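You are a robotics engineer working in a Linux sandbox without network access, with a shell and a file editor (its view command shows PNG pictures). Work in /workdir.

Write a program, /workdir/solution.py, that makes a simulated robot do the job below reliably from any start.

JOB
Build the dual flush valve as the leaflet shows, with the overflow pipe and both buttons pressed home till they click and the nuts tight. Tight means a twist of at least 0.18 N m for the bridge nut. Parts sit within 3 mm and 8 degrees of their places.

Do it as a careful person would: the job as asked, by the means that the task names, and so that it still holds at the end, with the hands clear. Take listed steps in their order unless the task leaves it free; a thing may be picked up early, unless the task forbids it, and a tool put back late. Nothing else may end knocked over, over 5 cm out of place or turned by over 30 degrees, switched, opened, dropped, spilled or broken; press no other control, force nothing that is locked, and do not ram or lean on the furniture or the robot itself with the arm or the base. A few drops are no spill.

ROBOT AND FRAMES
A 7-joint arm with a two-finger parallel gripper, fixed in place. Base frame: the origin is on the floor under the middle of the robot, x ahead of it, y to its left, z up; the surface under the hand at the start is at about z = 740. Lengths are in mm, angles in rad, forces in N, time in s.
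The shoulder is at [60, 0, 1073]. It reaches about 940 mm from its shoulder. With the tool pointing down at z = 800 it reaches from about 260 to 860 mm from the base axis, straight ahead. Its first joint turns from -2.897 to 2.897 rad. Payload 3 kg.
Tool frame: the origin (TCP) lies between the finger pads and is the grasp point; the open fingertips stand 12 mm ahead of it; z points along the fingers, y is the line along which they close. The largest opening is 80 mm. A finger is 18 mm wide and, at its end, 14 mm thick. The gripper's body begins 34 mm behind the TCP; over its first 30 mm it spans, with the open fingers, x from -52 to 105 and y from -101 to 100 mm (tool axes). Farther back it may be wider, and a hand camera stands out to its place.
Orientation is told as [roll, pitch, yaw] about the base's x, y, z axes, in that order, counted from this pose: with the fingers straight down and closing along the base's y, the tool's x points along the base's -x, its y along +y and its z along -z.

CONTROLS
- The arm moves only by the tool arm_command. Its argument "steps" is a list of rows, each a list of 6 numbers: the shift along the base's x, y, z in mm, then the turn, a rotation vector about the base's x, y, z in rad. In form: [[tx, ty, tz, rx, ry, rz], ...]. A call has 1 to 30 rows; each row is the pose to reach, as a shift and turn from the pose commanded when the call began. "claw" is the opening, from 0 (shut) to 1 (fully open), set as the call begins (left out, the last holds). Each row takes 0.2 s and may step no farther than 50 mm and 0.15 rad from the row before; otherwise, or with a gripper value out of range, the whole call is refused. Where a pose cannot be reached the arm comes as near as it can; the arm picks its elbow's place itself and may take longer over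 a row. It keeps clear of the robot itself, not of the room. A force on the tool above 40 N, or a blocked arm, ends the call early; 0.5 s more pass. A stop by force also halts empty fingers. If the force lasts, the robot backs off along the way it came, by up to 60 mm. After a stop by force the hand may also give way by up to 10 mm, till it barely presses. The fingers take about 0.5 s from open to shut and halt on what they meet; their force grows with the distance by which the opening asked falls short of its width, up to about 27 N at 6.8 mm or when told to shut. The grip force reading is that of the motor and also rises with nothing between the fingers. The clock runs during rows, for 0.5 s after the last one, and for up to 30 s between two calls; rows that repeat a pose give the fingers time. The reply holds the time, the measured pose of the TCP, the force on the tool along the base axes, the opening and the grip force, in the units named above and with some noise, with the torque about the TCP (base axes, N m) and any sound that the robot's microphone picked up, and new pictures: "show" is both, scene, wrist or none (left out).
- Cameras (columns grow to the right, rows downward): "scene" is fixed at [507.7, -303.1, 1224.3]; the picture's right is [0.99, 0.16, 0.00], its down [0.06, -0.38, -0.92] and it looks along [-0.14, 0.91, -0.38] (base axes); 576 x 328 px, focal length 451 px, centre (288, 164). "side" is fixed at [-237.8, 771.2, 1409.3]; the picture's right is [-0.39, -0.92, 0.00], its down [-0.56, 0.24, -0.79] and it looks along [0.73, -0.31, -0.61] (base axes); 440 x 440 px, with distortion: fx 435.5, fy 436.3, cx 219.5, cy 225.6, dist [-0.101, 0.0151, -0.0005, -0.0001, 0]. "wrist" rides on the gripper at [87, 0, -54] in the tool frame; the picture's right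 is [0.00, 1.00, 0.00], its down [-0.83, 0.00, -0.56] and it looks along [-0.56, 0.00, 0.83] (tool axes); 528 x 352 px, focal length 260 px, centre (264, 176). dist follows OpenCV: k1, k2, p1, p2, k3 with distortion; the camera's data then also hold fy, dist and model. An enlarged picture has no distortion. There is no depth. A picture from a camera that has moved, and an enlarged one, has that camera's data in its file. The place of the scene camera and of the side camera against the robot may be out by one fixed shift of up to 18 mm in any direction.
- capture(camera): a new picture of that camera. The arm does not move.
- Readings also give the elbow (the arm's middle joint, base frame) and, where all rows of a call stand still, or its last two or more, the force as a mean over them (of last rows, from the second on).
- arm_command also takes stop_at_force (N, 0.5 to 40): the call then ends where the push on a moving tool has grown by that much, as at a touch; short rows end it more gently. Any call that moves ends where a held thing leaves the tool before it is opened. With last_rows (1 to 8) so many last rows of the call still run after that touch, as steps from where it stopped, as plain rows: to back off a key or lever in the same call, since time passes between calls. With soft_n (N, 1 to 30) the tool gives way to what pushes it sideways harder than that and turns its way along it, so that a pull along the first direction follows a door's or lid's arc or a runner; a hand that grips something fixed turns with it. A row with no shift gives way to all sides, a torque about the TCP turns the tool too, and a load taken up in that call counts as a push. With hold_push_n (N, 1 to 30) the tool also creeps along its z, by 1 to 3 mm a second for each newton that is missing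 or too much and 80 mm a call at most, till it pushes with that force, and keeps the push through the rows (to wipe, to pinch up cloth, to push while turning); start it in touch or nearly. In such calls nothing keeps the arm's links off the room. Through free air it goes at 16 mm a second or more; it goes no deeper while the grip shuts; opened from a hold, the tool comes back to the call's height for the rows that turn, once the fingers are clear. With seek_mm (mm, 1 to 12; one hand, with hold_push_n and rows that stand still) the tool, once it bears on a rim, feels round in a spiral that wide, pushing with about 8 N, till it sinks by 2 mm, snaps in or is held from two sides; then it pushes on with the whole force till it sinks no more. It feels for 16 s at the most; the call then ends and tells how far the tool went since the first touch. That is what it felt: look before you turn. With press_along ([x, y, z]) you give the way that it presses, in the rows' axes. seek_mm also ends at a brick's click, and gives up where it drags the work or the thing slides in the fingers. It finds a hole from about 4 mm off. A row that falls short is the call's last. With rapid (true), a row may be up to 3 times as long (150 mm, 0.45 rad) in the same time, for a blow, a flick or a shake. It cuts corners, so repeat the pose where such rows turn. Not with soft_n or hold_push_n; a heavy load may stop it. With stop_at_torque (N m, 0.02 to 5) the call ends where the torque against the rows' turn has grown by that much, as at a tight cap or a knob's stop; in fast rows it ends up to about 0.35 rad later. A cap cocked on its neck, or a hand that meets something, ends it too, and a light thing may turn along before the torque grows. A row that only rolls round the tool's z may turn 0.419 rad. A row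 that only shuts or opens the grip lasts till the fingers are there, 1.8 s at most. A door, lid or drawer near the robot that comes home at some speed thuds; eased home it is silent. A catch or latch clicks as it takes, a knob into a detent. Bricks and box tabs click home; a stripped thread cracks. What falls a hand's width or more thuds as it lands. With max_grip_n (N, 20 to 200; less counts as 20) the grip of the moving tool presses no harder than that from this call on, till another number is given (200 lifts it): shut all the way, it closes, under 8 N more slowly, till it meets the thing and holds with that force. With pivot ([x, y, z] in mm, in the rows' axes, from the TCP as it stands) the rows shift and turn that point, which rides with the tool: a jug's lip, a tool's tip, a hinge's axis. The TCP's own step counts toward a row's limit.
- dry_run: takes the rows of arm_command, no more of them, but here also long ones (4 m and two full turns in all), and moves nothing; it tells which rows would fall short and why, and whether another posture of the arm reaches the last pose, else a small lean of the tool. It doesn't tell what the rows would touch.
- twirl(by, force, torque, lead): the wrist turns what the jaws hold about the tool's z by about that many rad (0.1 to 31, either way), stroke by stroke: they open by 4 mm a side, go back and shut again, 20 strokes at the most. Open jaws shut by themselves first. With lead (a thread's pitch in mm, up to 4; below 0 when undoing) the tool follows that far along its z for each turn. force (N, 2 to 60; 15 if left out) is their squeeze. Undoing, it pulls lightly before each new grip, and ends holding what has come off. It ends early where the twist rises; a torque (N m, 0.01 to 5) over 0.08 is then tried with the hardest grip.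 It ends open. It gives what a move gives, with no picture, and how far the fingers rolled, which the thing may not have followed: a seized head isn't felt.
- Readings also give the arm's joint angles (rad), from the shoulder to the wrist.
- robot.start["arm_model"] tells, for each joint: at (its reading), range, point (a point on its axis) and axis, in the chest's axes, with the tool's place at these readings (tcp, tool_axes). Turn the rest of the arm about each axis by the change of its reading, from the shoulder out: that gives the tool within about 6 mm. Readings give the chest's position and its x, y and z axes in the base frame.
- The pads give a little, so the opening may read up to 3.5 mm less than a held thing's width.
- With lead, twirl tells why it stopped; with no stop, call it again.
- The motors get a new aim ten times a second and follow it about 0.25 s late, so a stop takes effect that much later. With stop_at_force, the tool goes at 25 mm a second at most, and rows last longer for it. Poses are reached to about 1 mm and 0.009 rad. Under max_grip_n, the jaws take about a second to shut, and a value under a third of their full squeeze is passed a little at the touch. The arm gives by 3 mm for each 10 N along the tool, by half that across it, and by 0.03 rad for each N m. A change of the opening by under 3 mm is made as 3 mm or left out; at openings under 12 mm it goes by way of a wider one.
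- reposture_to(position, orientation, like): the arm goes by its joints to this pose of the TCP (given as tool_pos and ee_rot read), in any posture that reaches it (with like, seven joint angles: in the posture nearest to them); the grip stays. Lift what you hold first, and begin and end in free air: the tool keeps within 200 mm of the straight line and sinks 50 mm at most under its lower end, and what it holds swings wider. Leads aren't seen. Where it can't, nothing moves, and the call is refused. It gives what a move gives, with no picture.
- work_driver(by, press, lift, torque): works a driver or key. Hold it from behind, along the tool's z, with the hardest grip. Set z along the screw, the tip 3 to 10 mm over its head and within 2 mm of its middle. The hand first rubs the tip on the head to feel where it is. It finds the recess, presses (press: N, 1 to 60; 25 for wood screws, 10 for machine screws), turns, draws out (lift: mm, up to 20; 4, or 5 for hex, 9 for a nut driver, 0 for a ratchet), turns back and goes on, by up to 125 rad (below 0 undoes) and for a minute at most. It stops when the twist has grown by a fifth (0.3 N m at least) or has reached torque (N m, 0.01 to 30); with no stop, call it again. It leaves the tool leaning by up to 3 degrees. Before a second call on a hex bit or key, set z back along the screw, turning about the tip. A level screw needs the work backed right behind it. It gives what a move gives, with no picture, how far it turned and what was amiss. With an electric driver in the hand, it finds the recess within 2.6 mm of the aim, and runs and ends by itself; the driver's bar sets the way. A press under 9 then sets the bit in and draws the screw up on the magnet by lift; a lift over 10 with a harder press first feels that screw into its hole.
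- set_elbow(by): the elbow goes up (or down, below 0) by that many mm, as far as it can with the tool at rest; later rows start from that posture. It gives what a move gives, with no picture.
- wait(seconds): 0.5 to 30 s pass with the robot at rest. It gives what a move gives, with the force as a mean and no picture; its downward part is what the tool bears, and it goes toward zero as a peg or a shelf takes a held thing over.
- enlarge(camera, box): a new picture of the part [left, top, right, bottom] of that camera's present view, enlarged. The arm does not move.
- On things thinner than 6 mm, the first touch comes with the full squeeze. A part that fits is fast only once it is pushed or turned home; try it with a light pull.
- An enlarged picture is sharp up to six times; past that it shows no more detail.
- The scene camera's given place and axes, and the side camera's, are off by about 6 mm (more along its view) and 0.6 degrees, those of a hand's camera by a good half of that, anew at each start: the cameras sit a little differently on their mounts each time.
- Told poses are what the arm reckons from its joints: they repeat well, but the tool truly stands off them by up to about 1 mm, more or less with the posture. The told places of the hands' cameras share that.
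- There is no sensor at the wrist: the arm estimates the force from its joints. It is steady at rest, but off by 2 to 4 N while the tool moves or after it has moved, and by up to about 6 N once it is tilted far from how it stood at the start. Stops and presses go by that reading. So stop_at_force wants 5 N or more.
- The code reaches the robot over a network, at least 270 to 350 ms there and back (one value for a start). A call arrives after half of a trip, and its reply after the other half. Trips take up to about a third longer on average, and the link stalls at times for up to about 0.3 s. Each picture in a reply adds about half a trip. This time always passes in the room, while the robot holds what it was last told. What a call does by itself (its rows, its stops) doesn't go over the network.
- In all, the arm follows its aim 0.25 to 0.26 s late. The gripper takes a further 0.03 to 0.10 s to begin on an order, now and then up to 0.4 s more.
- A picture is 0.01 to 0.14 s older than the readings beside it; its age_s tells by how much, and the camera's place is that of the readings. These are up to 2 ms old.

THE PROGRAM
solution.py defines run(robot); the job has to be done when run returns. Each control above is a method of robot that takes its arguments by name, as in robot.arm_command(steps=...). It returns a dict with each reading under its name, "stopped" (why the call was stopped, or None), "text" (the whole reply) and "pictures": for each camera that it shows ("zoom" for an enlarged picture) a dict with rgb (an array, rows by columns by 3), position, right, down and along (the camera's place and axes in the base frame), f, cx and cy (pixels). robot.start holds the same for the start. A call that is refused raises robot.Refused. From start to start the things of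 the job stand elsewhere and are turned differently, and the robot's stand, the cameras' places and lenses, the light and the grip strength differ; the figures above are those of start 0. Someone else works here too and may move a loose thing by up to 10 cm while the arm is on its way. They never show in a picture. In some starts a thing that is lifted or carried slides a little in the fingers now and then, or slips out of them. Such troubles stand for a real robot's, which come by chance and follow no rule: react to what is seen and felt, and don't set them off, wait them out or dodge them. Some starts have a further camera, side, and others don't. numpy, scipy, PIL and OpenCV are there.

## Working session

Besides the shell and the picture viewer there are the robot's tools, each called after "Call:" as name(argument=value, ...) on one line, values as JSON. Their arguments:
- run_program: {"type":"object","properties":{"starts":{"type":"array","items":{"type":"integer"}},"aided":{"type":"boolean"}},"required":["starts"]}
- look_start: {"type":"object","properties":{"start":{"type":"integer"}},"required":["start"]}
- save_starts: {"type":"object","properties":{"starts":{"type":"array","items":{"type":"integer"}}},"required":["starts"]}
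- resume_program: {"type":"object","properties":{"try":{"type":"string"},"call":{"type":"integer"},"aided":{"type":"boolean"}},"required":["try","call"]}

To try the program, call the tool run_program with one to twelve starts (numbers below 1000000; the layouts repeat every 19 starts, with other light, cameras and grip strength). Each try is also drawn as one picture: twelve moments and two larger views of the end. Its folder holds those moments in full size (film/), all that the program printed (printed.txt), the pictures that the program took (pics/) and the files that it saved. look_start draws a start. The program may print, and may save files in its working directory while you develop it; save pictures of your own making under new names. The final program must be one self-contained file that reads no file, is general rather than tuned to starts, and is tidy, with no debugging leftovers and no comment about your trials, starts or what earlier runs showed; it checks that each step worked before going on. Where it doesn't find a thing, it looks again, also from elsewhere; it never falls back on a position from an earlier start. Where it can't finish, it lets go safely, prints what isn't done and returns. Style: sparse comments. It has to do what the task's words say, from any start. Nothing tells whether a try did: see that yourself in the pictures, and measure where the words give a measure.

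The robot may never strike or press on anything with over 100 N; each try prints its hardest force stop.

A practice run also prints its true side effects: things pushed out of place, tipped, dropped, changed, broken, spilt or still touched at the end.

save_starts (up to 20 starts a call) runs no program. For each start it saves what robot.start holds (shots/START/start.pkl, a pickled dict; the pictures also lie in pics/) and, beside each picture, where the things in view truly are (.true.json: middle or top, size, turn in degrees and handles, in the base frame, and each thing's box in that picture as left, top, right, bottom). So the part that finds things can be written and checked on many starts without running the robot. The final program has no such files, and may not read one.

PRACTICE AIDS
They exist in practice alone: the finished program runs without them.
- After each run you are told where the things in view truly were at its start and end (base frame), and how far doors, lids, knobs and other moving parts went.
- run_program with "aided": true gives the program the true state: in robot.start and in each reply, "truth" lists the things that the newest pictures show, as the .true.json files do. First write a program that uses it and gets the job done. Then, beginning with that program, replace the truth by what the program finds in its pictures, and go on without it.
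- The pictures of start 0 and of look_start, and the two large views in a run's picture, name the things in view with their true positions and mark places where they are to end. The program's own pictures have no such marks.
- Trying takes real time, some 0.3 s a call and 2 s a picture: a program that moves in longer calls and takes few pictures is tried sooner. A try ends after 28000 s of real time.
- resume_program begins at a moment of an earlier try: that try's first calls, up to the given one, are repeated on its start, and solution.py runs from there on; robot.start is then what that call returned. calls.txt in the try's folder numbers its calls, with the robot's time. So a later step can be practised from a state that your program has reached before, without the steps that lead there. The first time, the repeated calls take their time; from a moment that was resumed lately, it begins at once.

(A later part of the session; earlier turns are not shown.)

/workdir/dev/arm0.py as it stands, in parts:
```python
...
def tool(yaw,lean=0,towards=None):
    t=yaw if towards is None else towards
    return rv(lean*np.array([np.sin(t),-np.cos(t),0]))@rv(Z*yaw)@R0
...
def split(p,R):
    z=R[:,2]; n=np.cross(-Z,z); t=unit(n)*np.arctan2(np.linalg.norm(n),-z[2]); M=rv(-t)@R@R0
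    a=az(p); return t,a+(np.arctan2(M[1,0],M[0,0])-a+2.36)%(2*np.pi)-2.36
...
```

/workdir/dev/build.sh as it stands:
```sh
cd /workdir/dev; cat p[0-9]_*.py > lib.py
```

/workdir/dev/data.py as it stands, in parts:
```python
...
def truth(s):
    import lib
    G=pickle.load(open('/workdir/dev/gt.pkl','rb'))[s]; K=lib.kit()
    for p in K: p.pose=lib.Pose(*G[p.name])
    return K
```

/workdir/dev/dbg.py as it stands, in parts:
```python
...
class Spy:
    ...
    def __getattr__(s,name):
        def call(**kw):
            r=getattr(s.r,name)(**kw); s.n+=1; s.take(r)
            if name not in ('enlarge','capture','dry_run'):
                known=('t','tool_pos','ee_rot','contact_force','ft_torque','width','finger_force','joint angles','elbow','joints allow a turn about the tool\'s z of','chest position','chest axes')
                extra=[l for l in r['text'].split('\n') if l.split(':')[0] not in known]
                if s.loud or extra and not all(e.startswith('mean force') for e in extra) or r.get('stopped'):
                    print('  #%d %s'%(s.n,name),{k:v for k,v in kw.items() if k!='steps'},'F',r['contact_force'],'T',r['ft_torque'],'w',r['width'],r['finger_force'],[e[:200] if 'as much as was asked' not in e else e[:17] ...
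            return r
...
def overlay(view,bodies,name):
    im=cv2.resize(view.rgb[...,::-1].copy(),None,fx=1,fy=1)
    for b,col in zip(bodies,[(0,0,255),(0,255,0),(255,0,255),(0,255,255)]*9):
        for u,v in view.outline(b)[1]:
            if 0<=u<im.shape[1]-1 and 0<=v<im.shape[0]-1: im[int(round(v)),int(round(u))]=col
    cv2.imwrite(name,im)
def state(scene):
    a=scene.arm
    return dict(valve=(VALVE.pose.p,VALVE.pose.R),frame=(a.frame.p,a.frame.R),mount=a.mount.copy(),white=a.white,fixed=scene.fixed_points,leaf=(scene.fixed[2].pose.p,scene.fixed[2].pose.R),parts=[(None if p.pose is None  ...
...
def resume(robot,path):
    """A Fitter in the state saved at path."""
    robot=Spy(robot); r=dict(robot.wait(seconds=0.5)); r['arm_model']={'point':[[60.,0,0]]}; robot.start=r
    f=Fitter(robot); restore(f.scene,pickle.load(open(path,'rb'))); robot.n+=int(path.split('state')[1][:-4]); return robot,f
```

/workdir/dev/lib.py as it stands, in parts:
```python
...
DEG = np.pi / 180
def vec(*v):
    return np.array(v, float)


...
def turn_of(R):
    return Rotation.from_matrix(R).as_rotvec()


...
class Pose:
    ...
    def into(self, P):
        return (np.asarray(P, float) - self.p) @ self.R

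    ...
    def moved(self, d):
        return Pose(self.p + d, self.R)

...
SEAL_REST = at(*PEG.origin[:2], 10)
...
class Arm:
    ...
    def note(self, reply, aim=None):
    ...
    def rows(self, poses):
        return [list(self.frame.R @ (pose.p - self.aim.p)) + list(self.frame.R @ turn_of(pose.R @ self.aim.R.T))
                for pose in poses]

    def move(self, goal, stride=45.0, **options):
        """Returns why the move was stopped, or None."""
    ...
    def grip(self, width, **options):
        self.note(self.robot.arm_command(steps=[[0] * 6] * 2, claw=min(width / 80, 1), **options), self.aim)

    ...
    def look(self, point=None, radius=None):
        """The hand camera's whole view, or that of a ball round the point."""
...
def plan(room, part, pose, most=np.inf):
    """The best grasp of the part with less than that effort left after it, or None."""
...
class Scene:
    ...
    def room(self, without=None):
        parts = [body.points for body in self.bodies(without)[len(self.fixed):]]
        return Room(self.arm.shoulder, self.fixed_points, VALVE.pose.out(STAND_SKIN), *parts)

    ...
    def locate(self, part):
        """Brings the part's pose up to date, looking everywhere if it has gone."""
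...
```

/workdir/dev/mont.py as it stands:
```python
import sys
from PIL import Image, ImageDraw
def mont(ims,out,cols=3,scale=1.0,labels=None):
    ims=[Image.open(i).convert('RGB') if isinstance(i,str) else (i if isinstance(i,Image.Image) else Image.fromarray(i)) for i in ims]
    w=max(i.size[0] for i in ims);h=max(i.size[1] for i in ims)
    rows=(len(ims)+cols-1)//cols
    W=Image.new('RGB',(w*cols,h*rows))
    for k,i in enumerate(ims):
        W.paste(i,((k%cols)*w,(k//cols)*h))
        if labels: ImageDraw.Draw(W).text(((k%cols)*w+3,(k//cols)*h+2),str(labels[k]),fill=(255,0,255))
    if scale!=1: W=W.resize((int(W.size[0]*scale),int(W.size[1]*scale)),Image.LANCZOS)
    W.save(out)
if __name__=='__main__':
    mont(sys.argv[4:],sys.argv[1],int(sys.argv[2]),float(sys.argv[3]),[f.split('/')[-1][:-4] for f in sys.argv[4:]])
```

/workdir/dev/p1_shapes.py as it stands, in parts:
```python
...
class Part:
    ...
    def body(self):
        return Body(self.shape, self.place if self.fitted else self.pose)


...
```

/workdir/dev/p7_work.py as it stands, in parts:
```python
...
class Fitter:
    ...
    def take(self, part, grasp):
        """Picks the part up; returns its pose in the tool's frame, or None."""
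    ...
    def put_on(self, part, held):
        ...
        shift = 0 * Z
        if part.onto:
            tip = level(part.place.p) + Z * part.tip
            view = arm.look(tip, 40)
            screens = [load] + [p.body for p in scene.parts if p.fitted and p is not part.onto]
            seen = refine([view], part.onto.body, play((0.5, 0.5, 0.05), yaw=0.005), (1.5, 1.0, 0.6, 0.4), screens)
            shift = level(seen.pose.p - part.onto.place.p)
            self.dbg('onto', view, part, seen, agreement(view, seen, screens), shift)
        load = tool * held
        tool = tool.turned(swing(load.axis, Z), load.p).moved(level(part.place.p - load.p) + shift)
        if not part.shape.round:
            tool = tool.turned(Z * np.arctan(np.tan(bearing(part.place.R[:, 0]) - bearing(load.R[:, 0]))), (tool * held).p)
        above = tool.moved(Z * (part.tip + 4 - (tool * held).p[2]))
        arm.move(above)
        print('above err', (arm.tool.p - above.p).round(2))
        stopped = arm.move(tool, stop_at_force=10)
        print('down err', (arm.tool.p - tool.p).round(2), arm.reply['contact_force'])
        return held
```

View /tmp/m.png

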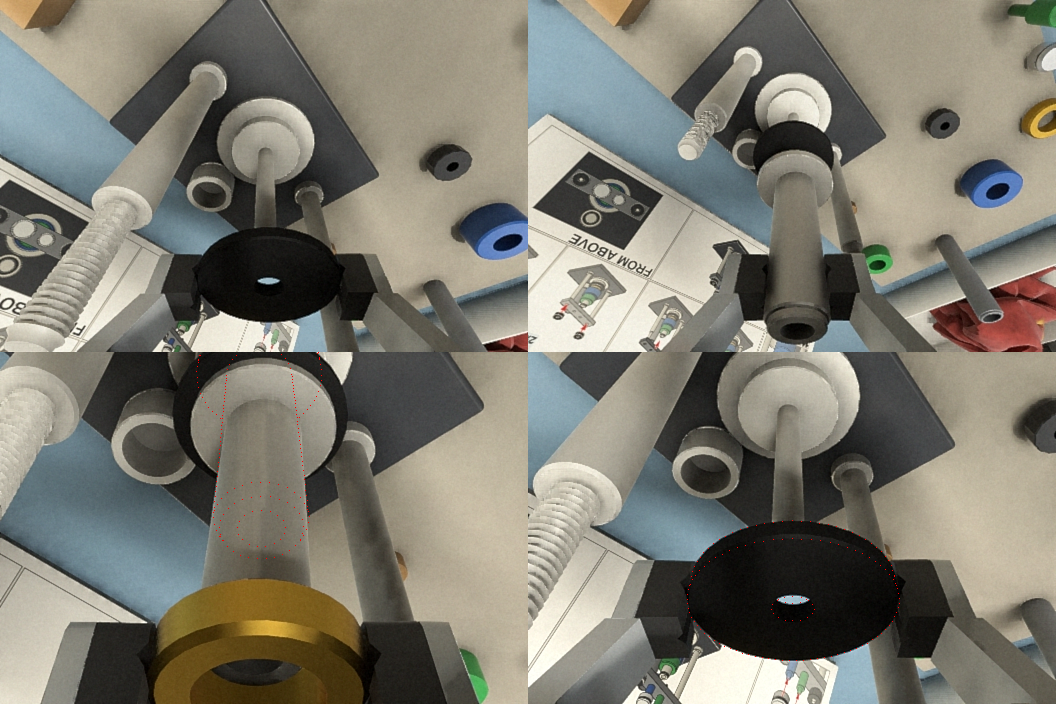

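```bash
cd /workdir/dev; python3 - <<'E'
s=open('p7_work.py').read()
s=s.replace("        load = tool * held\n","        held = held2\n        load = tool * held\n")
s=s.replace("""        stopped = arm.move(tool, stop_at_force=10)
""","""        self.descend(part, held, above, tool)
""")
open('p7_work.py','w').write(s)
E
sh build.sh
cat > /workdir/solution.py <<'E'
import sys; sys.path.insert(0,'/workdir/dev')
from dbg import *
def run(robot):
    robot,f=resume(robot,'/workdir/dev/state126.pkl'); sc=f.scene; arm=f.arm; sc.parts[0].pose=SEAL_REST
    def dbg(tag,view,part,seen,*a):
        print(tag,*a); overlay(view,[seen],'%s%d.png'%(tag,sc.parts.index(part)))
    f.dbg=dbg
    def descend(part,held,above,tool):
        for k in range(1,9):
            g=above.moved(-2*k*Z); arm.aim=arm.aim if k==1 else last; r=robot.arm_command(steps=arm.rows([g])*3); arm.note(r); last=g
            print('   z %.1f'%(arm.tool*held).p[2],'err',arm.tool.p-g.p,'F',np.array(r['contact_force'])@arm.frame.R,r['ft_torque'],r['stopped'])
        arm.aim=last
        arm.move(tool,stop_at_force=20)
    f.descend=descend
    for part in sc.parts[:4]:
        print('==',part.name,robot.n); robot.loud=False
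        sc.locate(part); g=plan(sc.room(part),part,part.pose)
        held=f.take(part,g); print('held0',held.p,held.axis,arm.width)
        held=f.put_on(part,held)
        arm.grip(g.width); arm.move(arm.aim.moved(40*Z)); part.pose=part.place; part.fitted=True
        arm.look(part.body.centre,60); t=robot.truth[part.name]; print('true',t['centre'],arm.frame.into(t['centre'])-part.body.centre)
    pickle.dump(state(sc),open('state%d.pkl'%robot.n,'wb')); print(robot.n)
E
```

```text
(no output)
```

Call:
resume_program(try="010_start3", call=126, aided=true)

```text
start 3: the program crashed; ended at 268 s after 49 calls; force stops 0; side effects: none; picture: runs/013_start3/film.png
truly, at the start (base frame, mm): flush seal middle [472.0, 628.0, 761.0], turned -45.0 degrees; lift tube middle [535.0, 385.0, 789.0], turned 50.0 degrees; ballast ring middle [307.0, 499.0, 754.0], turned 170.0 degrees; large float middle [329.0, 573.0, 762.0], turned 51.0 degrees; small float middle [418.0, 713.0, 759.0], turned 32.0 degrees; valve bridge middle [590.0, 276.0, 755.0], turned 138.0 degrees; green push rod middle [386.0, 417.0, 777.0], turned -101.0 degrees; blue push rod middle [663.0, 284.0, 777.0], turned -169.0 degrees; overflow pipe middle [331.0, 677.0, 801.0], turned -45.0 degrees; bridge nut middle [746.0, 422.0, 756.0], turned -178.0 degrees; small flush button middle [342.0, 447.0, 756.0], turned 72.0 degrees; bridge nut middle [407.0, 511.0, 756.0], turned 115.0 degrees; large flush button middle [745.0, 337.0, 756.0], turned 169.0 degrees
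truly, at the end (base frame, mm): flush seal middle [551.0, 508.0, 822.0], turned -34.0 degrees; lift tube middle [532.0, 388.0, 790.0], turned 31.0 degrees; ballast ring middle [307.0, 499.0, 754.0], turned 170.0 degrees; large float middle [329.0, 573.0, 762.0], turned 51.0 degrees; small float middle [418.0, 713.0, 759.0], turned 32.0 degrees; valve bridge middle [590.0, 276.0, 755.0], turned 138.0 degrees; green push rod middle [386.0, 417.0, 777.0], turned -101.0 degrees; blue push rod middle [663.0, 284.0, 777.0], turned -169.0 degrees; overflow pipe middle [331.0, 677.0, 801.0], turned -45.0 degrees; bridge nut middle [746.0, 422.0, 756.0], turned -178.0 degrees; small flush button middle [342.0, 447.0, 756.0], turned 72.0 degrees; bridge nut middle [407.0, 511.0, 756.0], turned 115.0 degrees; large flush button middle [745.0, 337.0, 756.0], turned 169.0 degrees; flush valve board middle [511.0, 469.0, 758.0], turned -45.0 degrees; flush valve stand middle [559.0, 516.0, 831.0], turned -45.0 degrees; flush valve leaflet middle [689.0, 744.0, 873.0], turned -39.0 degrees
== flush seal 127
held0 [-0.34  0.    7.57] [-0. -0. -1.] 50.0
held 0.6992690781509409 [-0.65  0.71  0.43] [-0.01  0.    0.  ]
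stand (0.8145827285790903, 0.8481775828994246) [0.02 0.2  0.09] -0.0009071934317974223
above err [ 0.16 -0.63 -0.21]
   z 102.2 err [ 0.16 -0.06  0.19] F [ 0.92 -1.06  0.5 ] [0.18, -0.06, 0.03] None
   z 100.4 err [ 0.09 -0.13  0.39] F [1.63 0.21 0.7 ] [0.13, 0.08, 0.1] None
   z 98.6 err [-0.12 -0.2   0.59] F [-0.21 -0.92  1.  ] [0.09, -0.09, 0.11] None
   z 96.8 err [-0.12 -0.06  0.79] F [ 0.71 -0.57  2.7 ] [0.26, 0.0, 0.14] None
   z 96.7 err [-0.12 -0.06  2.69] F [ 0.85 -2.4   6.1 ] [0.23, -0.01, 0.13] None
   z 96.3 err [-0.26  0.36  4.29] F [ 0.99 -3.39  9.2 ] [0.24, 0.02, 0.12] None
   z 94.5 err [-0.4   0.79  4.49] F [ 0.   -4.38  9.4 ] [0.26, -0.18, 0.15] None
   z 94.5 err [-0.4   0.79  6.49] F [-0.49 -2.48 11.1 ] [0.26, -0.2, 0.14] None
down err [-0.9   1.14  7.64] [-3.2, -2.1, 14.4]
true [551.0, 508.0, 822.0] [ 0.75  1.24 41.59]
== lift tube 159
held0 [-0.4   0.   67.73] [-0.  0. -1.] 21.2
  #175 arm_command {} F [-1.3, -0.4, 0.9] T [0.13, -0.13, -0.08] w 0.0 21.1 ['stopped in row 3: the held thing left the tool; the commanded pose is now the measured one']
Traceback (most recent call last):
  File "solution.py", line 19, in run
    held=f.put_on(part,held)
  File "/workdir/dev/lib.py", line 1456, in put_on
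    scene.travel(hover, part, held)
    ~~~~~~~~~~~~^^^^^^^^^^^^^^^^^^^
  File "/workdir/dev/lib.py", line 1277, in travel
    raise Trouble(f"the arm stopped on its way: {arm.reply['stopped']}")
lib.Trouble: the arm stopped on its way: stopped in row 3: the held thing left the tool; the commanded pose is now the measured one
```

```bash
cd /workdir; sed -n 144,160p runs/013_start3/calls.txt | tr '\n' ';'; cat > /workdir/solution.py <<'E'
import sys; sys.path.insert(0,'/workdir/dev')
from dbg import *
def run(robot):
    robot,f=resume(robot,'/workdir/dev/state126.pkl'); arm=f.arm
    top=arm.tool; print(top.p, top.R[:,0], robot.truth.get('flush seal'))
    def go(d,n=3,**kw):
        g=top.moved(vec(*d)); last=arm.aim; r=robot.arm_command(steps=arm.rows([g])*n,**kw); arm.note(r); arm.aim=g if not r['stopped'] else arm.tool
        print(d,'at',arm.tool.p-top.p,'rot',turn_of(arm.tool.R@top.R.T)/DEG,'F',np.array(r['contact_force'])@arm.frame.R,r['ft_torque'],r['width'],r['stopped'])
    for z in (-4,-8,-10,-12): go((0,0,z))
    for y in (0.5,1,1.5,2,1,0,-1): go((0,y,-12))
    arm.look(arm.tool.p-8*Z,25)
    for z in (-16,-20): go((-0.4,1,z))
    arm.look(arm.tool.p-8*Z,25)
    arm.grip(60); print(arm.tool.p-top.p)
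    arm.look(arm.tool.p-8*Z,25); robot.wait(seconds=5); arm.look(arm.tool.p-8*Z,35); print(robot.truth.get('flush seal'))
E
```

```text
144 228.2 s arm_command;145 228.5 s enlarge;146 228.9 s enlarge;147 230.3 s arm_command;148 231.7 s arm_command;149 233.1 s arm_command;150 234.5 s arm_command;151 235.9 s arm_command;152 237.3 s arm_command;153 238.7 s arm_command;154 240.1 s arm_command;155 241.5 s arm_command;156 243.3 s arm_command;157 245.1 s arm_command;158 246.2 s arm_command;159 246.4 s enlarge;160 247.9 s arm_command;
```

Call:
resume_program(try="013_start3", call=148, aided=true)

```text
start 3: the program ran to its end; ended at 262 s after 20 calls; force stops 0; side effects: none; picture: runs/014_start3/film.png
truly, at the start (base frame, mm): flush seal middle [472.0, 628.0, 761.0], turned -45.0 degrees; lift tube middle [535.0, 385.0, 789.0], turned 50.0 degrees; ballast ring middle [307.0, 499.0, 754.0], turned 170.0 degrees; large float middle [329.0, 573.0, 762.0], turned 51.0 degrees; small float middle [418.0, 713.0, 759.0], turned 32.0 degrees; valve bridge middle [590.0, 276.0, 755.0], turned 138.0 degrees; green push rod middle [386.0, 417.0, 777.0], turned -101.0 degrees; blue push rod middle [663.0, 284.0, 777.0], turned -169.0 degrees; overflow pipe middle [331.0, 677.0, 801.0], turned -45.0 degrees; bridge nut middle [746.0, 422.0, 756.0], turned -178.0 degrees; small flush button middle [342.0, 447.0, 756.0], turned 72.0 degrees; bridge nut middle [407.0, 511.0, 756.0], turned 115.0 degrees; large flush button middle [745.0, 337.0, 756.0], turned 169.0 degrees
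truly, at the end (base frame, mm): flush seal middle [551.0, 508.0, 844.0], turned -38.0 degrees; lift tube middle [535.0, 386.0, 789.0], turned 50.0 degrees; ballast ring middle [307.0, 499.0, 754.0], turned 170.0 degrees; large float middle [329.0, 574.0, 762.0], turned 51.0 degrees; small float middle [418.0, 714.0, 759.0], turned 32.0 degrees; valve bridge middle [590.0, 276.0, 755.0], turned 138.0 degrees; green push rod middle [386.0, 417.0, 777.0], turned -101.0 degrees; blue push rod middle [663.0, 284.0, 777.0], turned -169.0 degrees; overflow pipe middle [331.0, 678.0, 801.0], turned -45.0 degrees; bridge nut middle [746.0, 422.0, 756.0], turned -178.0 degrees; small flush button middle [342.0, 447.0, 756.0], turned 72.0 degrees; bridge nut middle [407.0, 511.0, 756.0], turned 115.0 degrees; large flush button middle [745.0, 337.0, 756.0], turned 169.0 degrees; flush valve stand middle [559.0, 516.0, 831.0], turned -45.0 degrees; flush valve board middle [511.0, 469.0, 758.0], turned -45.0 degrees; flush valve leaflet middle [689.0, 744.0, 873.0], turned -39.0 degrees
[  1.27  -0.04 110.08] [ 0.79 -0.62 -0.01] {'name': 'flush seal', 'centre': [550.0, 507.0, 855.0], 'size': [52.0, 52.0, 5.0], 'yaw': -38.0, 'tilt': 0, 'foot_top_z': [852.0, 858.0]}
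(0, 0, -4) at [-0.07 -0.07 -3.9 ] rot [0. 0. 0.] F [ 1.84 -1.27  2.6 ] [0.22, 0.05, 0.13] 49.6 None
(0, 0, -8) at [-0.07  0.21 -6.1 ] rot [0. 0. 0.] F [ 0.5  -1.91  5.1 ] [0.16, -0.05, 0.13] 49.6 None
(0, 0, -10) at [-0.28  0.57 -7.2 ] rot [ 0.13 -0.03 -0.  ] F [ 0.78 -2.47  7.6 ] [0.07, -0.03, 0.16] 49.6 None
(0, 0, -12) at [-0.28  0.71 -7.4 ] rot [ 0.13 -0.03 -0.  ] F [ 0.78 -4.74 10.8 ] [0.07, -0.04, 0.13] 49.6 None
(0, 0.5, -12) at [-0.35  0.78 -7.4 ] rot [ 0.13 -0.03 -0.  ] F [ 0.92 -4.74 10.7 ] [0.08, -0.04, 0.14] 49.6 None
(0, 1, -12) at [-0.35  0.92 -7.5 ] rot [-0.04 -0.05  0.11] F [ 0.29 -8.63 11.9 ] [0.05, -0.02, 0.13] 49.6 None
(0, 1.5, -12) at [-0.42  0.99 -7.6 ] rot [-0.04 -0.05  0.11] F [ 0.22 -8.41 11.7 ] [0.07, -0.03, 0.14] 49.6 None
(0, 2, -12) at [-0.42  0.99 -7.6 ] rot [-0.04 -0.05  0.11] F [ 0.29 -8.34 10.4 ] [0.08, -0.05, 0.13] 49.6 None
(0, 1, -12) at [-0.42  1.13 -7.6 ] rot [0. 0. 0.] F [ 0.22 -8.13 10.3 ] [0.07, -0.05, 0.13] 49.6 None
(0, 0, -12) at [-0.42  1.13 -7.7 ] rot [ 0.05 -0.04 -0.  ] F [ 0.78 -4.88  9.7 ] [0.05, -0.06, 0.15] 49.6 None
(0, -1, -12) at [-0.5   1.06 -7.7 ] rot [ 0.17 -0.06 -0.  ] F [-0.07  0.07  8.4 ] [0.07, -0.08, 0.14] 49.6 None
(-0.4, 1, -16) at [-0.71  1.41 -8.1 ] rot [0.12 0.05 0.06] F [ 1.35 -6.72 14.5 ] [0.08, 0.01, 0.14] 49.6 None
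(-0.4, 1, -20) at [ -0.85   1.27 -10.1 ] rot [0.12 0.05 0.06] F [ 1.   -8.77 18.7 ] [0.05, 0.01, 0.18] 49.6 None
[ -0.64   2.47 -10.8 ]
{'name': 'flush seal', 'centre': [551.0, 508.0, 844.0], 'size': [52.0, 52.0, 5.0], 'yaw': -38.0, 'tilt': 0, 'foot_top_z': [842.0, 847.0]}
```

```bash
cd /workdir/runs/014_start3; python3 ../../dev/mont.py /tmp/m.png 2 1 pics/*.png; python3 - <<'E'
import cv2,numpy as np
im=cv2.imread('/tmp/m.png').astype(np.float32)/255
cv2.imwrite('/tmp/m.png',(im**0.5*255).astype(np.uint8))
E
```

```text
(no output)
```

View /tmp/m.png

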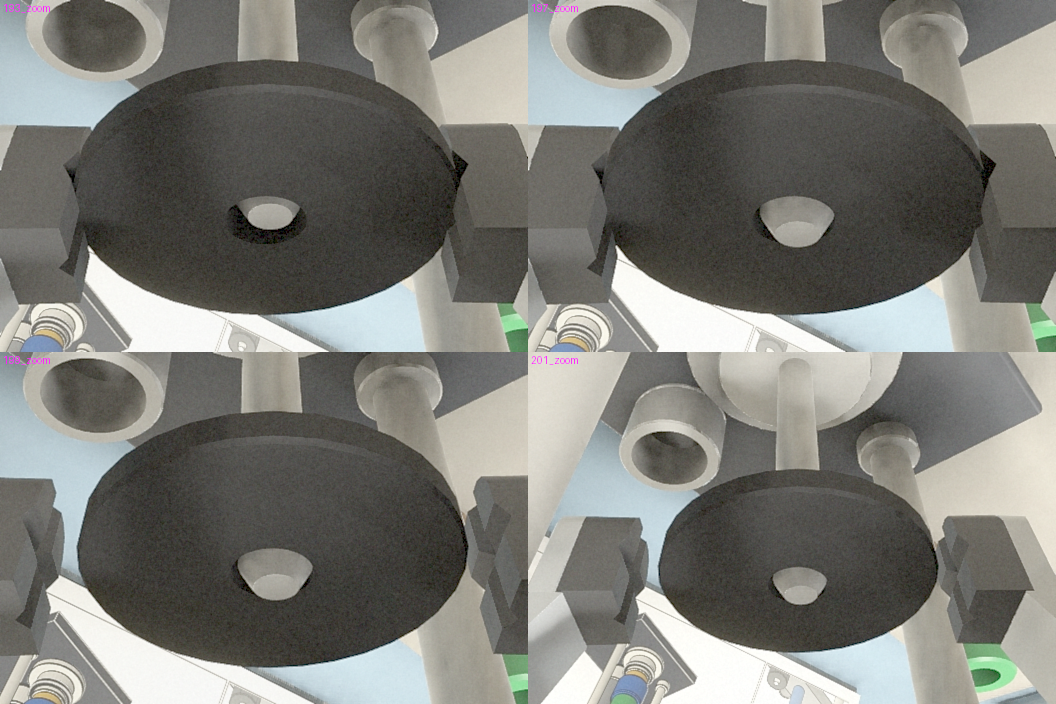

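```bash
cd /workdir; tail -3 runs/014_start3/calls.txt; cat > /workdir/solution.py <<'E'
import sys; sys.path.insert(0,'/workdir/dev')
from dbg import *
def run(robot):
    robot,f=resume(robot,'/workdir/dev/state126.pkl'); arm=f.arm
    top=Pose(vec(0.3,0.8,115),arm.tool.R)
    arm.move(top); arm.grip(20)
    def go(d,n=3,**kw):
        g=top.moved(vec(*d)); last=arm.aim; r=robot.arm_command(steps=arm.rows([g])*n,**kw); arm.note(r); arm.aim=g if not r['stopped'] else arm.tool
        print(d,'at',arm.tool.p-top.p,'F',np.array(r['contact_force'])@arm.frame.R,r['ft_torque'],r['width'],r['stopped'])
    for z in (-2,-4,-6,-8,-10,-12,-15,-18,-22,-26,-30,-35,-40): go((0,0,z))
    arm.look(arm.tool.p-8*Z,35); print(robot.truth.get('flush seal'))
E
```

```text
166 255.4 s enlarge
167 261.4 s wait
168 261.7 s enlarge
```

Call:
resume_program(try="014_start3", call=168, aided=true)

```text
start 3: the program ran to its end; ended at 285 s after 17 calls; force stops 0; side effects: flush seal is still touched; picture: runs/015_start3/film.png
truly, at the start (base frame, mm): flush seal middle [472.0, 628.0, 761.0], turned -45.0 degrees; lift tube middle [535.0, 385.0, 789.0], turned 50.0 degrees; ballast ring middle [307.0, 499.0, 754.0], turned 170.0 degrees; large float middle [329.0, 573.0, 762.0], turned 51.0 degrees; small float middle [418.0, 713.0, 759.0], turned 32.0 degrees; valve bridge middle [590.0, 276.0, 755.0], turned 138.0 degrees; green push rod middle [386.0, 417.0, 777.0], turned -101.0 degrees; blue push rod middle [663.0, 284.0, 777.0], turned -169.0 degrees; overflow pipe middle [331.0, 677.0, 801.0], turned -45.0 degrees; bridge nut middle [746.0, 422.0, 756.0], turned -178.0 degrees; small flush button middle [342.0, 447.0, 756.0], turned 72.0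 degrees; bridge nut middle [407.0, 511.0, 756.0], turned 115.0 degrees; large flush button middle [745.0, 337.0, 756.0], turned 169.0 degrees
truly, at the end (base frame, mm): flush seal middle [551.0, 509.0, 825.0], turned -38.0 degrees; lift tube middle [536.0, 386.0, 789.0], turned 50.0 degrees; ballast ring middle [307.0, 500.0, 754.0], turned 170.0 degrees; large float middle [329.0, 574.0, 762.0], turned 51.0 degrees; small float middle [418.0, 714.0, 759.0], turned 32.0 degrees; valve bridge middle [590.0, 276.0, 755.0], turned 138.0 degrees; green push rod middle [386.0, 418.0, 777.0], turned -101.0 degrees; blue push rod middle [664.0, 285.0, 777.0], turned -169.0 degrees; overflow pipe middle [331.0, 678.0, 801.0], turned -45.0 degrees; bridge nut middle [746.0, 422.0, 756.0], turned -178.0 degrees; small flush button middle [343.0, 447.0, 756.0], turned 72.0 degrees; bridge nut middle [408.0, 511.0, 756.0], turned 115.0 degrees; large flush button middle [746.0, 337.0, 756.0], turned 169.0 degrees; flush valve stand middle [559.0, 517.0, 831.0], turned -45.0 degrees; flush valve board middle [512.0, 469.0, 758.0], turned -45.0 degrees; flush valve leaflet middle [689.0, 744.0, 873.0], turned -39.0 degrees
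(0, 0, -2) at [-0.23  0.22 -0.62] F [0.42 0.   1.  ] [0.13, 0.06, -0.07] 49.6 None
(0, 0, -4) at [-0.09  0.22 -3.22] F [-0.78 -0.35  2.1 ] [0.05, 0.0, 0.04] 49.6 None
(0, 0, -6) at [ 0.05  0.07 -4.92] F [-0.35 -1.91  2.8 ] [0.11, -0.16, 0.06] 49.6 None
(0, 0, -8) at [ 0.27  0.14 -5.22] F [-0.42 -3.25  6.  ] [0.08, -0.14, 0.06] 49.6 None
(0, 0, -10) at [ 0.27  0.14 -5.22] F [-0.42 -4.95  9.3 ] [0.07, -0.14, 0.07] 49.6 None
(0, 0, -12) at [ 0.34  0.07 -5.32] F [-0.28 -6.65 12.8 ] [0.03, -0.09, 0.07] 49.6 None
(0, 0, -15) at [ 0.55  0.15 -5.42] F [-0.28 -9.33 17.7 ] [0.0, -0.05, 0.08] 49.6 None
(0, 0, -18) at [ 0.69  0.29 -7.62] F [  0.01 -10.89  19.6 ] [0.11, -0.09, 0.11] 49.6 None
(0, 0, -22) at [  0.55   0.43 -11.62] F [-0.77 -9.55 20.4 ] [-0.01, -0.11, 0.13] 49.6 None
(0, 0, -26) at [  0.62   0.5  -15.82] F [-0.28 -9.05 18.1 ] [0.12, -0.04, 0.15] 49.6 None
(0, 0, -30) at [  0.76   0.36 -19.82] F [-1.27 -8.91 19.2 ] [0.04, -0.05, 0.19] 49.6 None
(0, 0, -35) at [  0.76   0.5  -23.92] F [ 0.57 -9.62 20.1 ] [0.05, 0.14, 0.2] 49.6 None
(0, 0, -40) at [  0.69   0.57 -29.32] F [ -0.56 -10.18  21.6 ] [-0.01, 0.06, 0.18] 49.6 None
{'name': 'flush seal', 'centre': [551.0, 509.0, 825.0], 'size': [52.0, 52.0, 5.0], 'yaw': -38.0, 'tilt': 1, 'foot_top_z': [822.0, 828.0]}
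```

```bash
cd /workdir; cat > /workdir/solution.py <<'E'
import sys; sys.path.insert(0,'/workdir/dev')
from dbg import *
def run(robot):
    robot,f=resume(robot,'/workdir/dev/state126.pkl'); arm=f.arm
    print(arm.width,arm.tool.p)
    arm.grip(80); arm.look(arm.tool.p-5*Z,35); print(arm.width,robot.truth.get('flush seal'))
    top=Pose(vec(0.3,0.8,115),arm.tool.R)
    arm.move(top.moved(20*Z)); arm.grip(24); arm.look(arm.tool.p-15*Z,35); print(arm.width,robot.truth.get('flush seal')); arm.move(top)
    def go(d,n=3,**kw):
        g=top.moved(vec(*d)); last=arm.aim; r=robot.arm_command(steps=arm.rows([g])*n,**kw); arm.note(r); arm.aim=g if not r['stopped'] else arm.tool
        print(d,'at',arm.tool.p-top.p,'F',np.array(r['contact_force'])@arm.frame.R,r['ft_torque'],r['width'],r['stopped'])
    for z in (-2,-4,-6,-8,-10,-12,-15,-18,-22,-26,-30,-35,-40): go((0,0,z))
    arm.look(arm.tool.p-8*Z,35); print(robot.truth.get('flush seal'))
    arm.move(top);arm.look(); print(robot.truth.get('flush seal'))
E
```

```text
(no output)
```

Call:
resume_program(try="014_start3", call=168, aided=true)

```text
start 3: the program ran to its end; ended at 290 s after 23 calls; force stops 0; side effects: none; picture: runs/016_start3/film.png
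truly, at the start (base frame, mm): flush seal middle [472.0, 628.0, 761.0], turned -45.0 degrees; lift tube middle [535.0, 385.0, 789.0], turned 50.0 degrees; ballast ring middle [307.0, 499.0, 754.0], turned 170.0 degrees; large float middle [329.0, 573.0, 762.0], turned 51.0 degrees; small float middle [418.0, 713.0, 759.0], turned 32.0 degrees; valve bridge middle [590.0, 276.0, 755.0], turned 138.0 degrees; green push rod middle [386.0, 417.0, 777.0], turned -101.0 degrees; blue push rod middle [663.0, 284.0, 777.0], turned -169.0 degrees; overflow pipe middle [331.0, 677.0, 801.0], turned -45.0 degrees; bridge nut middle [746.0, 422.0, 756.0], turned -178.0 degrees; small flush button middle [342.0, 447.0, 756.0], turned 72.0 degrees; bridge nut middle [407.0, 511.0, 756.0], turned 115.0 degrees; large flush button middle [745.0, 337.0, 756.0], turned 169.0 degrees
truly, at the end (base frame, mm): flush seal middle [551.0, 509.0, 819.0], turned -38.0 degrees; lift tube middle [536.0, 386.0, 789.0], turned 50.0 degrees; ballast ring middle [307.0, 500.0, 754.0], turned 170.0 degrees; large float middle [329.0, 574.0, 762.0], turned 51.0 degrees; small float middle [418.0, 714.0, 759.0], turned 32.0 degrees; valve bridge middle [590.0, 276.0, 755.0], turned 138.0 degrees; green push rod middle [386.0, 418.0, 777.0], turned -101.0 degrees; blue push rod middle [664.0, 285.0, 777.0], turned -169.0 degrees; overflow pipe middle [331.0, 678.0, 801.0], turned -45.0 degrees; bridge nut middle [746.0, 423.0, 756.0], turned -178.0 degrees; small flush button middle [343.0, 447.0, 756.0], turned 72.0 degrees; bridge nut middle [408.0, 511.0, 756.0], turned 115.0 degrees; large flush button middle [746.0, 337.0, 756.0], turned 169.0 degrees; flush valve stand middle [559.0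, 517.0, 831.0], turned -45.0 degrees; flush valve board middle [512.0, 469.0, 758.0], turned -45.0 degrees; flush valve leaflet middle [689.0, 744.0, 873.0], turned -39.0 degrees
60.4 [ 0.49  2.43 99.28]
80.0 {'name': 'flush seal', 'centre': [551.0, 508.0, 844.0], 'size': [52.0, 52.0, 5.0], 'yaw': -38.0, 'tilt': 0, 'foot_top_z': [842.0, 847.0]}
24.4 {'name': 'flush seal', 'centre': [551.0, 508.0, 844.0], 'size': [52.0, 52.0, 5.0], 'yaw': -38.0, 'tilt': 0, 'foot_top_z': [842.0, 847.0]}
(0, 0, -2) at [-0.23 -0.77 -2.02] F [-0.21 -0.21  0.6 ] [-0.11, 0.01, -0.01] 24.4 None
(0, 0, -4) at [-0.09 -0.77 -3.92] F [ 0.42 -0.99  2.1 ] [0.03, 0.02, -0.01] 24.4 None
(0, 0, -6) at [-0.02 -0.7  -4.12] F [-0.07 -2.19  5.4 ] [-0.01, 0.02, 0.01] 24.4 None
(0, 0, -8) at [-0.02 -0.7  -4.12] F [ 0.   -4.38  9.6 ] [-0.04, 0.04, 0.0] 24.4 None
(0, 0, -10) at [-0.02 -0.7  -4.12] F [-0.07 -6.29 13.1 ] [-0.04, 0.05, 0.02] 24.4 None
(0, 0, -12) at [-0.09 -0.63 -4.22] F [-0.14 -7.92 16.4 ] [-0.07, 0.08, 0.01] 24.4 None
(0, 0, -15) at [-0.02 -0.42 -5.22] F [ -0.21 -10.54  20.  ] [-0.08, 0.06, 0.04] 24.4 None
(0, 0, -18) at [-0.02 -0.14 -7.72] F [ -0.84 -11.03  20.2 ] [-0.08, 0.08, 0.11] 24.4 None
(0, 0, -22) at [  0.05  -0.35 -11.62] F [  0.01 -10.61  20.8 ] [-0.01, 0.1, 0.09] 24.4 None
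(0, 0, -26) at [ -0.09  -0.35 -15.92] F [-0.28 -8.63 18.6 ] [-0.06, 0.16, 0.18] 24.4 None
(0, 0, -30) at [ -0.09  -0.21 -19.82] F [-2.26 -9.76 19.1 ] [-0.08, -0.01, 0.26] 24.4 None
(0, 0, -35) at [ -0.02  -0.14 -24.72] F [ -1.97 -12.02  18.4 ] [-0.05, -0.13, 0.21] 24.4 None
(0, 0, -40) at [ -0.16  -0.28 -29.42] F [ -0.42 -11.6   19.6 ] [0.04, 0.06, 0.18] 24.4 None
{'name': 'flush seal', 'centre': [551.0, 509.0, 819.0], 'size': [52.0, 52.0, 5.0], 'yaw': -38.0, 'tilt': 1, 'foot_top_z': [816.0, 822.0]}
{'name': 'flush seal', 'centre': [551.0, 509.0, 819.0], 'size': [52.0, 52.0, 5.0], 'yaw': -38.0, 'tilt': 1, 'foot_top_z': [816.0, 822.0]}
```

```bash
cd /workdir/runs/016_start3; python3 ../../dev/mont.py /tmp/m.png 2 1 pics/*.png; python3 - <<'E'
import cv2,numpy as np
im=cv2.imread('/tmp/m.png').astype(np.float32)/255
cv2.imwrite('/tmp/m.png',(im**0.5*255).astype(np.uint8))
E
```

```text
(no output)
```

View /tmp/m.png

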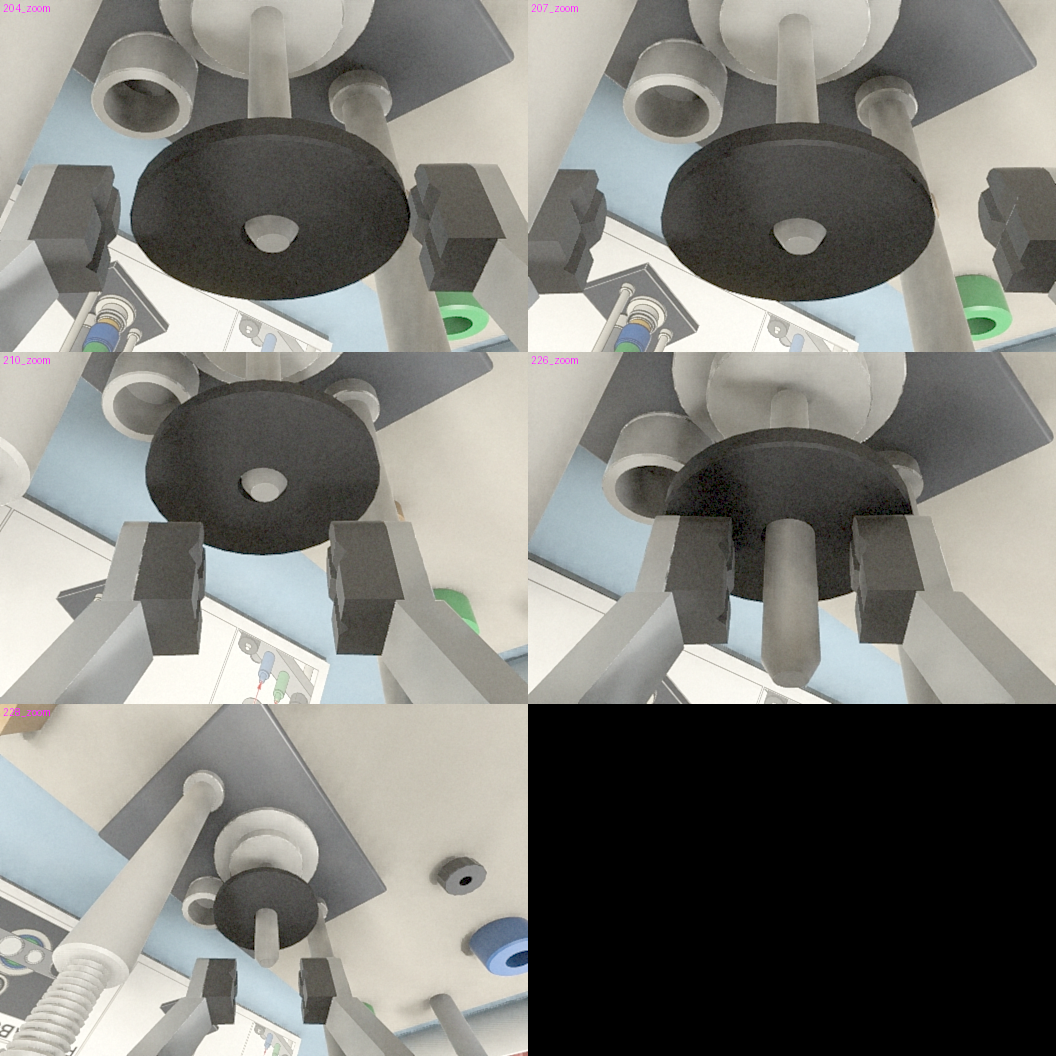

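```bash
cd /workdir; tail -2 runs/016_start3/calls.txt; cat > /workdir/solution.py <<'E'
import sys; sys.path.insert(0,'/workdir/dev')
from dbg import *
def run(robot):
    robot,f=resume(robot,'/workdir/dev/state126.pkl'); arm=f.arm
    top=Pose(vec(0.3,0.8,115),arm.tool.R)
    def go(d,n=3,**kw):
        g=top.moved(vec(*d)); last=arm.aim; r=robot.arm_command(steps=arm.rows([g])*n,**kw); arm.note(r); arm.aim=g if not r['stopped'] else arm.tool
        print(d,'at',arm.tool.p,'F',np.array(r['contact_force'])@arm.frame.R,r['ft_torque'],r['width'],r['stopped'])
    for z in (-25,-38,-42,-45,-48,-51,-54,-57,-60): go((0,0,z))
    arm.look(arm.tool.p-8*Z,50); print(robot.truth.get('flush seal'))
    arm.move(top);arm.look(); print(robot.truth.get('flush seal'))
E
```

```text
190 289.0 s arm_command
191 289.3 s enlarge
```

Call:
resume_program(try="016_start3", call=191, aided=true)

```text
start 3: the program ran to its end; ended at 306 s after 13 calls; force stops 0; side effects: none; picture: runs/017_start3/film.png
truly, at the start (base frame, mm): flush seal middle [472.0, 628.0, 761.0], turned -45.0 degrees; lift tube middle [535.0, 385.0, 789.0], turned 50.0 degrees; ballast ring middle [307.0, 499.0, 754.0], turned 170.0 degrees; large float middle [329.0, 573.0, 762.0], turned 51.0 degrees; small float middle [418.0, 713.0, 759.0], turned 32.0 degrees; valve bridge middle [590.0, 276.0, 755.0], turned 138.0 degrees; green push rod middle [386.0, 417.0, 777.0], turned -101.0 degrees; blue push rod middle [663.0, 284.0, 777.0], turned -169.0 degrees; overflow pipe middle [331.0, 677.0, 801.0], turned -45.0 degrees; bridge nut middle [746.0, 422.0, 756.0], turned -178.0 degrees; small flush button middle [342.0, 447.0, 756.0], turned 72.0 degrees; bridge nut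 middle [407.0, 511.0, 756.0], turned 115.0 degrees; large flush button middle [745.0, 337.0, 756.0], turned 169.0 degrees
truly, at the end (base frame, mm): flush seal middle [551.0, 509.0, 800.0], turned -38.0 degrees; lift tube middle [536.0, 386.0, 789.0], turned 50.0 degrees; ballast ring middle [307.0, 500.0, 754.0], turned 170.0 degrees; large float middle [329.0, 574.0, 762.0], turned 51.0 degrees; small float middle [418.0, 714.0, 759.0], turned 33.0 degrees; valve bridge middle [590.0, 276.0, 755.0], turned 138.0 degrees; green push rod middle [387.0, 418.0, 777.0], turned -101.0 degrees; blue push rod middle [664.0, 285.0, 777.0], turned -169.0 degrees; overflow pipe middle [331.0, 678.0, 801.0], turned -45.0 degrees; bridge nut middle [747.0, 423.0, 756.0], turned -178.0 degrees; small flush button middle [343.0, 447.0, 756.0], turned 72.0 degrees; bridge nut middle [408.0, 511.0, 756.0], turned 116.0 degrees; large flush button middle [746.0, 337.0, 756.0], turned 169.0 degrees; flush valve stand middle [559.0, 517.0, 831.0], turned -45.0 degrees; flush valve board middle [512.0, 469.0, 758.0], turned -45.0 degrees; flush valve leaflet middle [689.0, 744.0, 873.0], turned -39.0 degrees
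(0, 0, -25) at [ 0.14  0.94 90.18] F [ 0.99 -0.85  0.6 ] [0.28, -0.01, 0.06] 24.4 None
(0, 0, -38) at [-0.07  1.44 84.48] F [ 1.14 -9.47 17.2 ] [0.14, 0.0, 0.23] 24.4 None
(0, 0, -42) at [ 0.07  1.44 82.58] F [  0.29 -10.47  20.3 ] [0.04, 0.02, 0.17] 24.4 None
(0, 0, -45) at [ 0.28  1.23 79.28] F [ 0.43 -9.33 18.8 ] [-0.02, 0.09, 0.19] 24.4 None
(0, 0, -48) at [-0.    1.23 76.88] F [  1.63 -10.53  18.  ] [0.16, 0.03, 0.17] 24.4 None
(0, 0, -51) at [ 0.07  1.3  73.68] F [  0.08 -11.53  20.7 ] [0.11, -0.11, 0.24] 24.4 None
(0, 0, -54) at [-0.07  1.44 69.88] F [ 1.49 -5.59 18.1 ] [-0.04, 0.08, 0.22] 24.4 None
(0, 0, -57) at [ 0.21  1.44 66.78] F [ 1.21 -9.55 19.1 ] [0.04, 0.02, 0.17] 24.4 None
(0, 0, -60) at [ 0.14  1.65 66.58] F [ 1.49 -9.55 24.3 ] [0.06, -0.04, 0.17] 24.4 None
{'name': 'flush seal', 'centre': [551.0, 509.0, 800.0], 'size': [52.0, 52.0, 5.0], 'yaw': -38.0, 'tilt': 1, 'foot_top_z': [797.0, 803.0]}
{'name': 'flush seal', 'centre': [551.0, 509.0, 800.0], 'size': [52.0, 52.0, 5.0], 'yaw': -38.0, 'tilt': 1, 'foot_top_z': [797.0, 803.0]}
```

```bash
cd /workdir
sed -n 160,168p runs/014_start3/calls.txt | tr '\n' ';'; cat > /workdir/solution.py <<'E'
import sys; sys.path.insert(0,'/workdir/dev')
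from dbg import *
def run(robot):
    def p(tag,r): print(tag,r['tool_pos'],r['contact_force'],r['width'],[l for l in r['text'].split('\n')][10:])
    p('wait',robot.wait(seconds=0.5))
    p('still',robot.arm_command(steps=[[0]*6]*2))
    p('open',robot.arm_command(steps=[[0]*6]*2,claw=0.75))
    p('still',robot.arm_command(steps=[[0]*6]*4))
    p('up 15',robot.arm_command(steps=[[0,0,15,0,0,0]]*2))
    p('up 15',robot.arm_command(steps=[[0,0,15,0,0,0]]*2))
E
```

```text
160 249.8 s arm_command;161 250.1 s enlarge;162 251.6 s arm_command;163 253.0 s arm_command;164 253.3 s enlarge;165 255.1 s arm_command;166 255.4 s enlarge;167 261.4 s wait;168 261.7 s enlarge;
```

Call:
resume_program(try="014_start3", call=164, aided=true)

```text
start 3: the program ran to its end; ended at 262 s after 6 calls; force stops 0; side effects: none; picture: runs/018_start3/film.png
truly, at the start (base frame, mm): flush seal middle [472.0, 628.0, 761.0], turned -45.0 degrees; lift tube middle [535.0, 385.0, 789.0], turned 50.0 degrees; ballast ring middle [307.0, 499.0, 754.0], turned 170.0 degrees; large float middle [329.0, 573.0, 762.0], turned 51.0 degrees; small float middle [418.0, 713.0, 759.0], turned 32.0 degrees; valve bridge middle [590.0, 276.0, 755.0], turned 138.0 degrees; green push rod middle [386.0, 417.0, 777.0], turned -101.0 degrees; blue push rod middle [663.0, 284.0, 777.0], turned -169.0 degrees; overflow pipe middle [331.0, 677.0, 801.0], turned -45.0 degrees; bridge nut middle [746.0, 422.0, 756.0], turned -178.0 degrees; small flush button middle [342.0, 447.0, 756.0], turned 72.0 degrees; bridge nut middle [407.0, 511.0, 756.0], turned 115.0 degrees; large flush button middle [745.0, 337.0, 756.0], turned 169.0 degrees
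truly, at the end (base frame, mm): flush seal middle [551.0, 508.0, 844.0], turned -38.0 degrees; lift tube middle [535.0, 386.0, 789.0], turned 50.0 degrees; ballast ring middle [307.0, 499.0, 754.0], turned 170.0 degrees; large float middle [329.0, 574.0, 762.0], turned 51.0 degrees; small float middle [418.0, 714.0, 759.0], turned 32.0 degrees; valve bridge middle [590.0, 276.0, 755.0], turned 138.0 degrees; green push rod middle [386.0, 417.0, 777.0], turned -101.0 degrees; blue push rod middle [663.0, 284.0, 777.0], turned -169.0 degrees; overflow pipe middle [331.0, 678.0, 801.0], turned -45.0 degrees; bridge nut middle [746.0, 422.0, 756.0], turned -178.0 degrees; small flush button middle [342.0, 447.0, 756.0], turned 72.0 degrees; bridge nut middle [407.0, 511.0, 756.0], turned 115.0 degrees; large flush button middle [745.0, 337.0, 756.0], turned 169.0 degrees; flush valve stand middle [559.0, 516.0, 831.0], turned -45.0 degrees; flush valve board middle [511.0, 469.0, 758.0], turned -45.0 degrees; flush valve leaflet middle [689.0, 744.0, 873.0], turned -39.0 degrees
wait [550.6, 508.4, 847.9] [-5.2, -6.6, 18.2] 49.6 ['chest position: [-0.4, -0.5, 1072.9]', 'chest axes: [[1.0, 0.0, 0.0004], [0.0, 1.0, 0.0004], [-0.0004, -0.0004, 1.0]]']
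still [550.6, 508.5, 847.7] [-5.1, -6.4, 17.7] 49.6 ["joints allow a turn about the tool's z of: [3.316, -3.142]", 'chest position: [-0.4, -0.5, 1072.9]', 'chest axes: [[1.0, 0.0, 0.0004], [0.0, 1.0, 0.0004], [-0.0004, -0.0004, 1.0]]']
open [550.8, 508.3, 847.5] [0.0, -1.4, 1.6] 60.4 ["joints allow a turn about the tool's z of: [3.316, -3.142]", 'chest position: [-0.0, -0.1, 1072.9]', 'chest axes: [[1.0, 0.0, 0.0], [0.0, 1.0, 0.0], [0.0, 0.0, 1.0]]']
still [550.8, 508.3, 847.6] [0.0, -1.5, 1.6] 60.4 ["joints allow a turn about the tool's z of: [3.316, -3.142]", 'chest position: [-0.0, -0.1, 1072.9]', 'chest axes: [[1.0, 0.0, 0.0], [0.0, 1.0, 0.0], [0.0, 0.0, 1.0]]']
up 15 [551.2, 507.7, 853.5] [-1.4, -1.6, 1.0] 60.4 ['chest position: [-0.0, -0.1, 1072.9]', 'chest axes: [[1.0, 0.0, 0.0], [0.0, 1.0, 0.0], [0.0, 0.0, 1.0]]']
up 15 [551.1, 507.9, 868.2] [-0.4, 0.0, 0.0] 60.4 ['chest position: [-0.0, -0.1, 1072.9]', 'chest axes: [[1.0, 0.0, 0.0], [0.0, 1.0, 0.0], [0.0, 0.0, 1.0]]']
```

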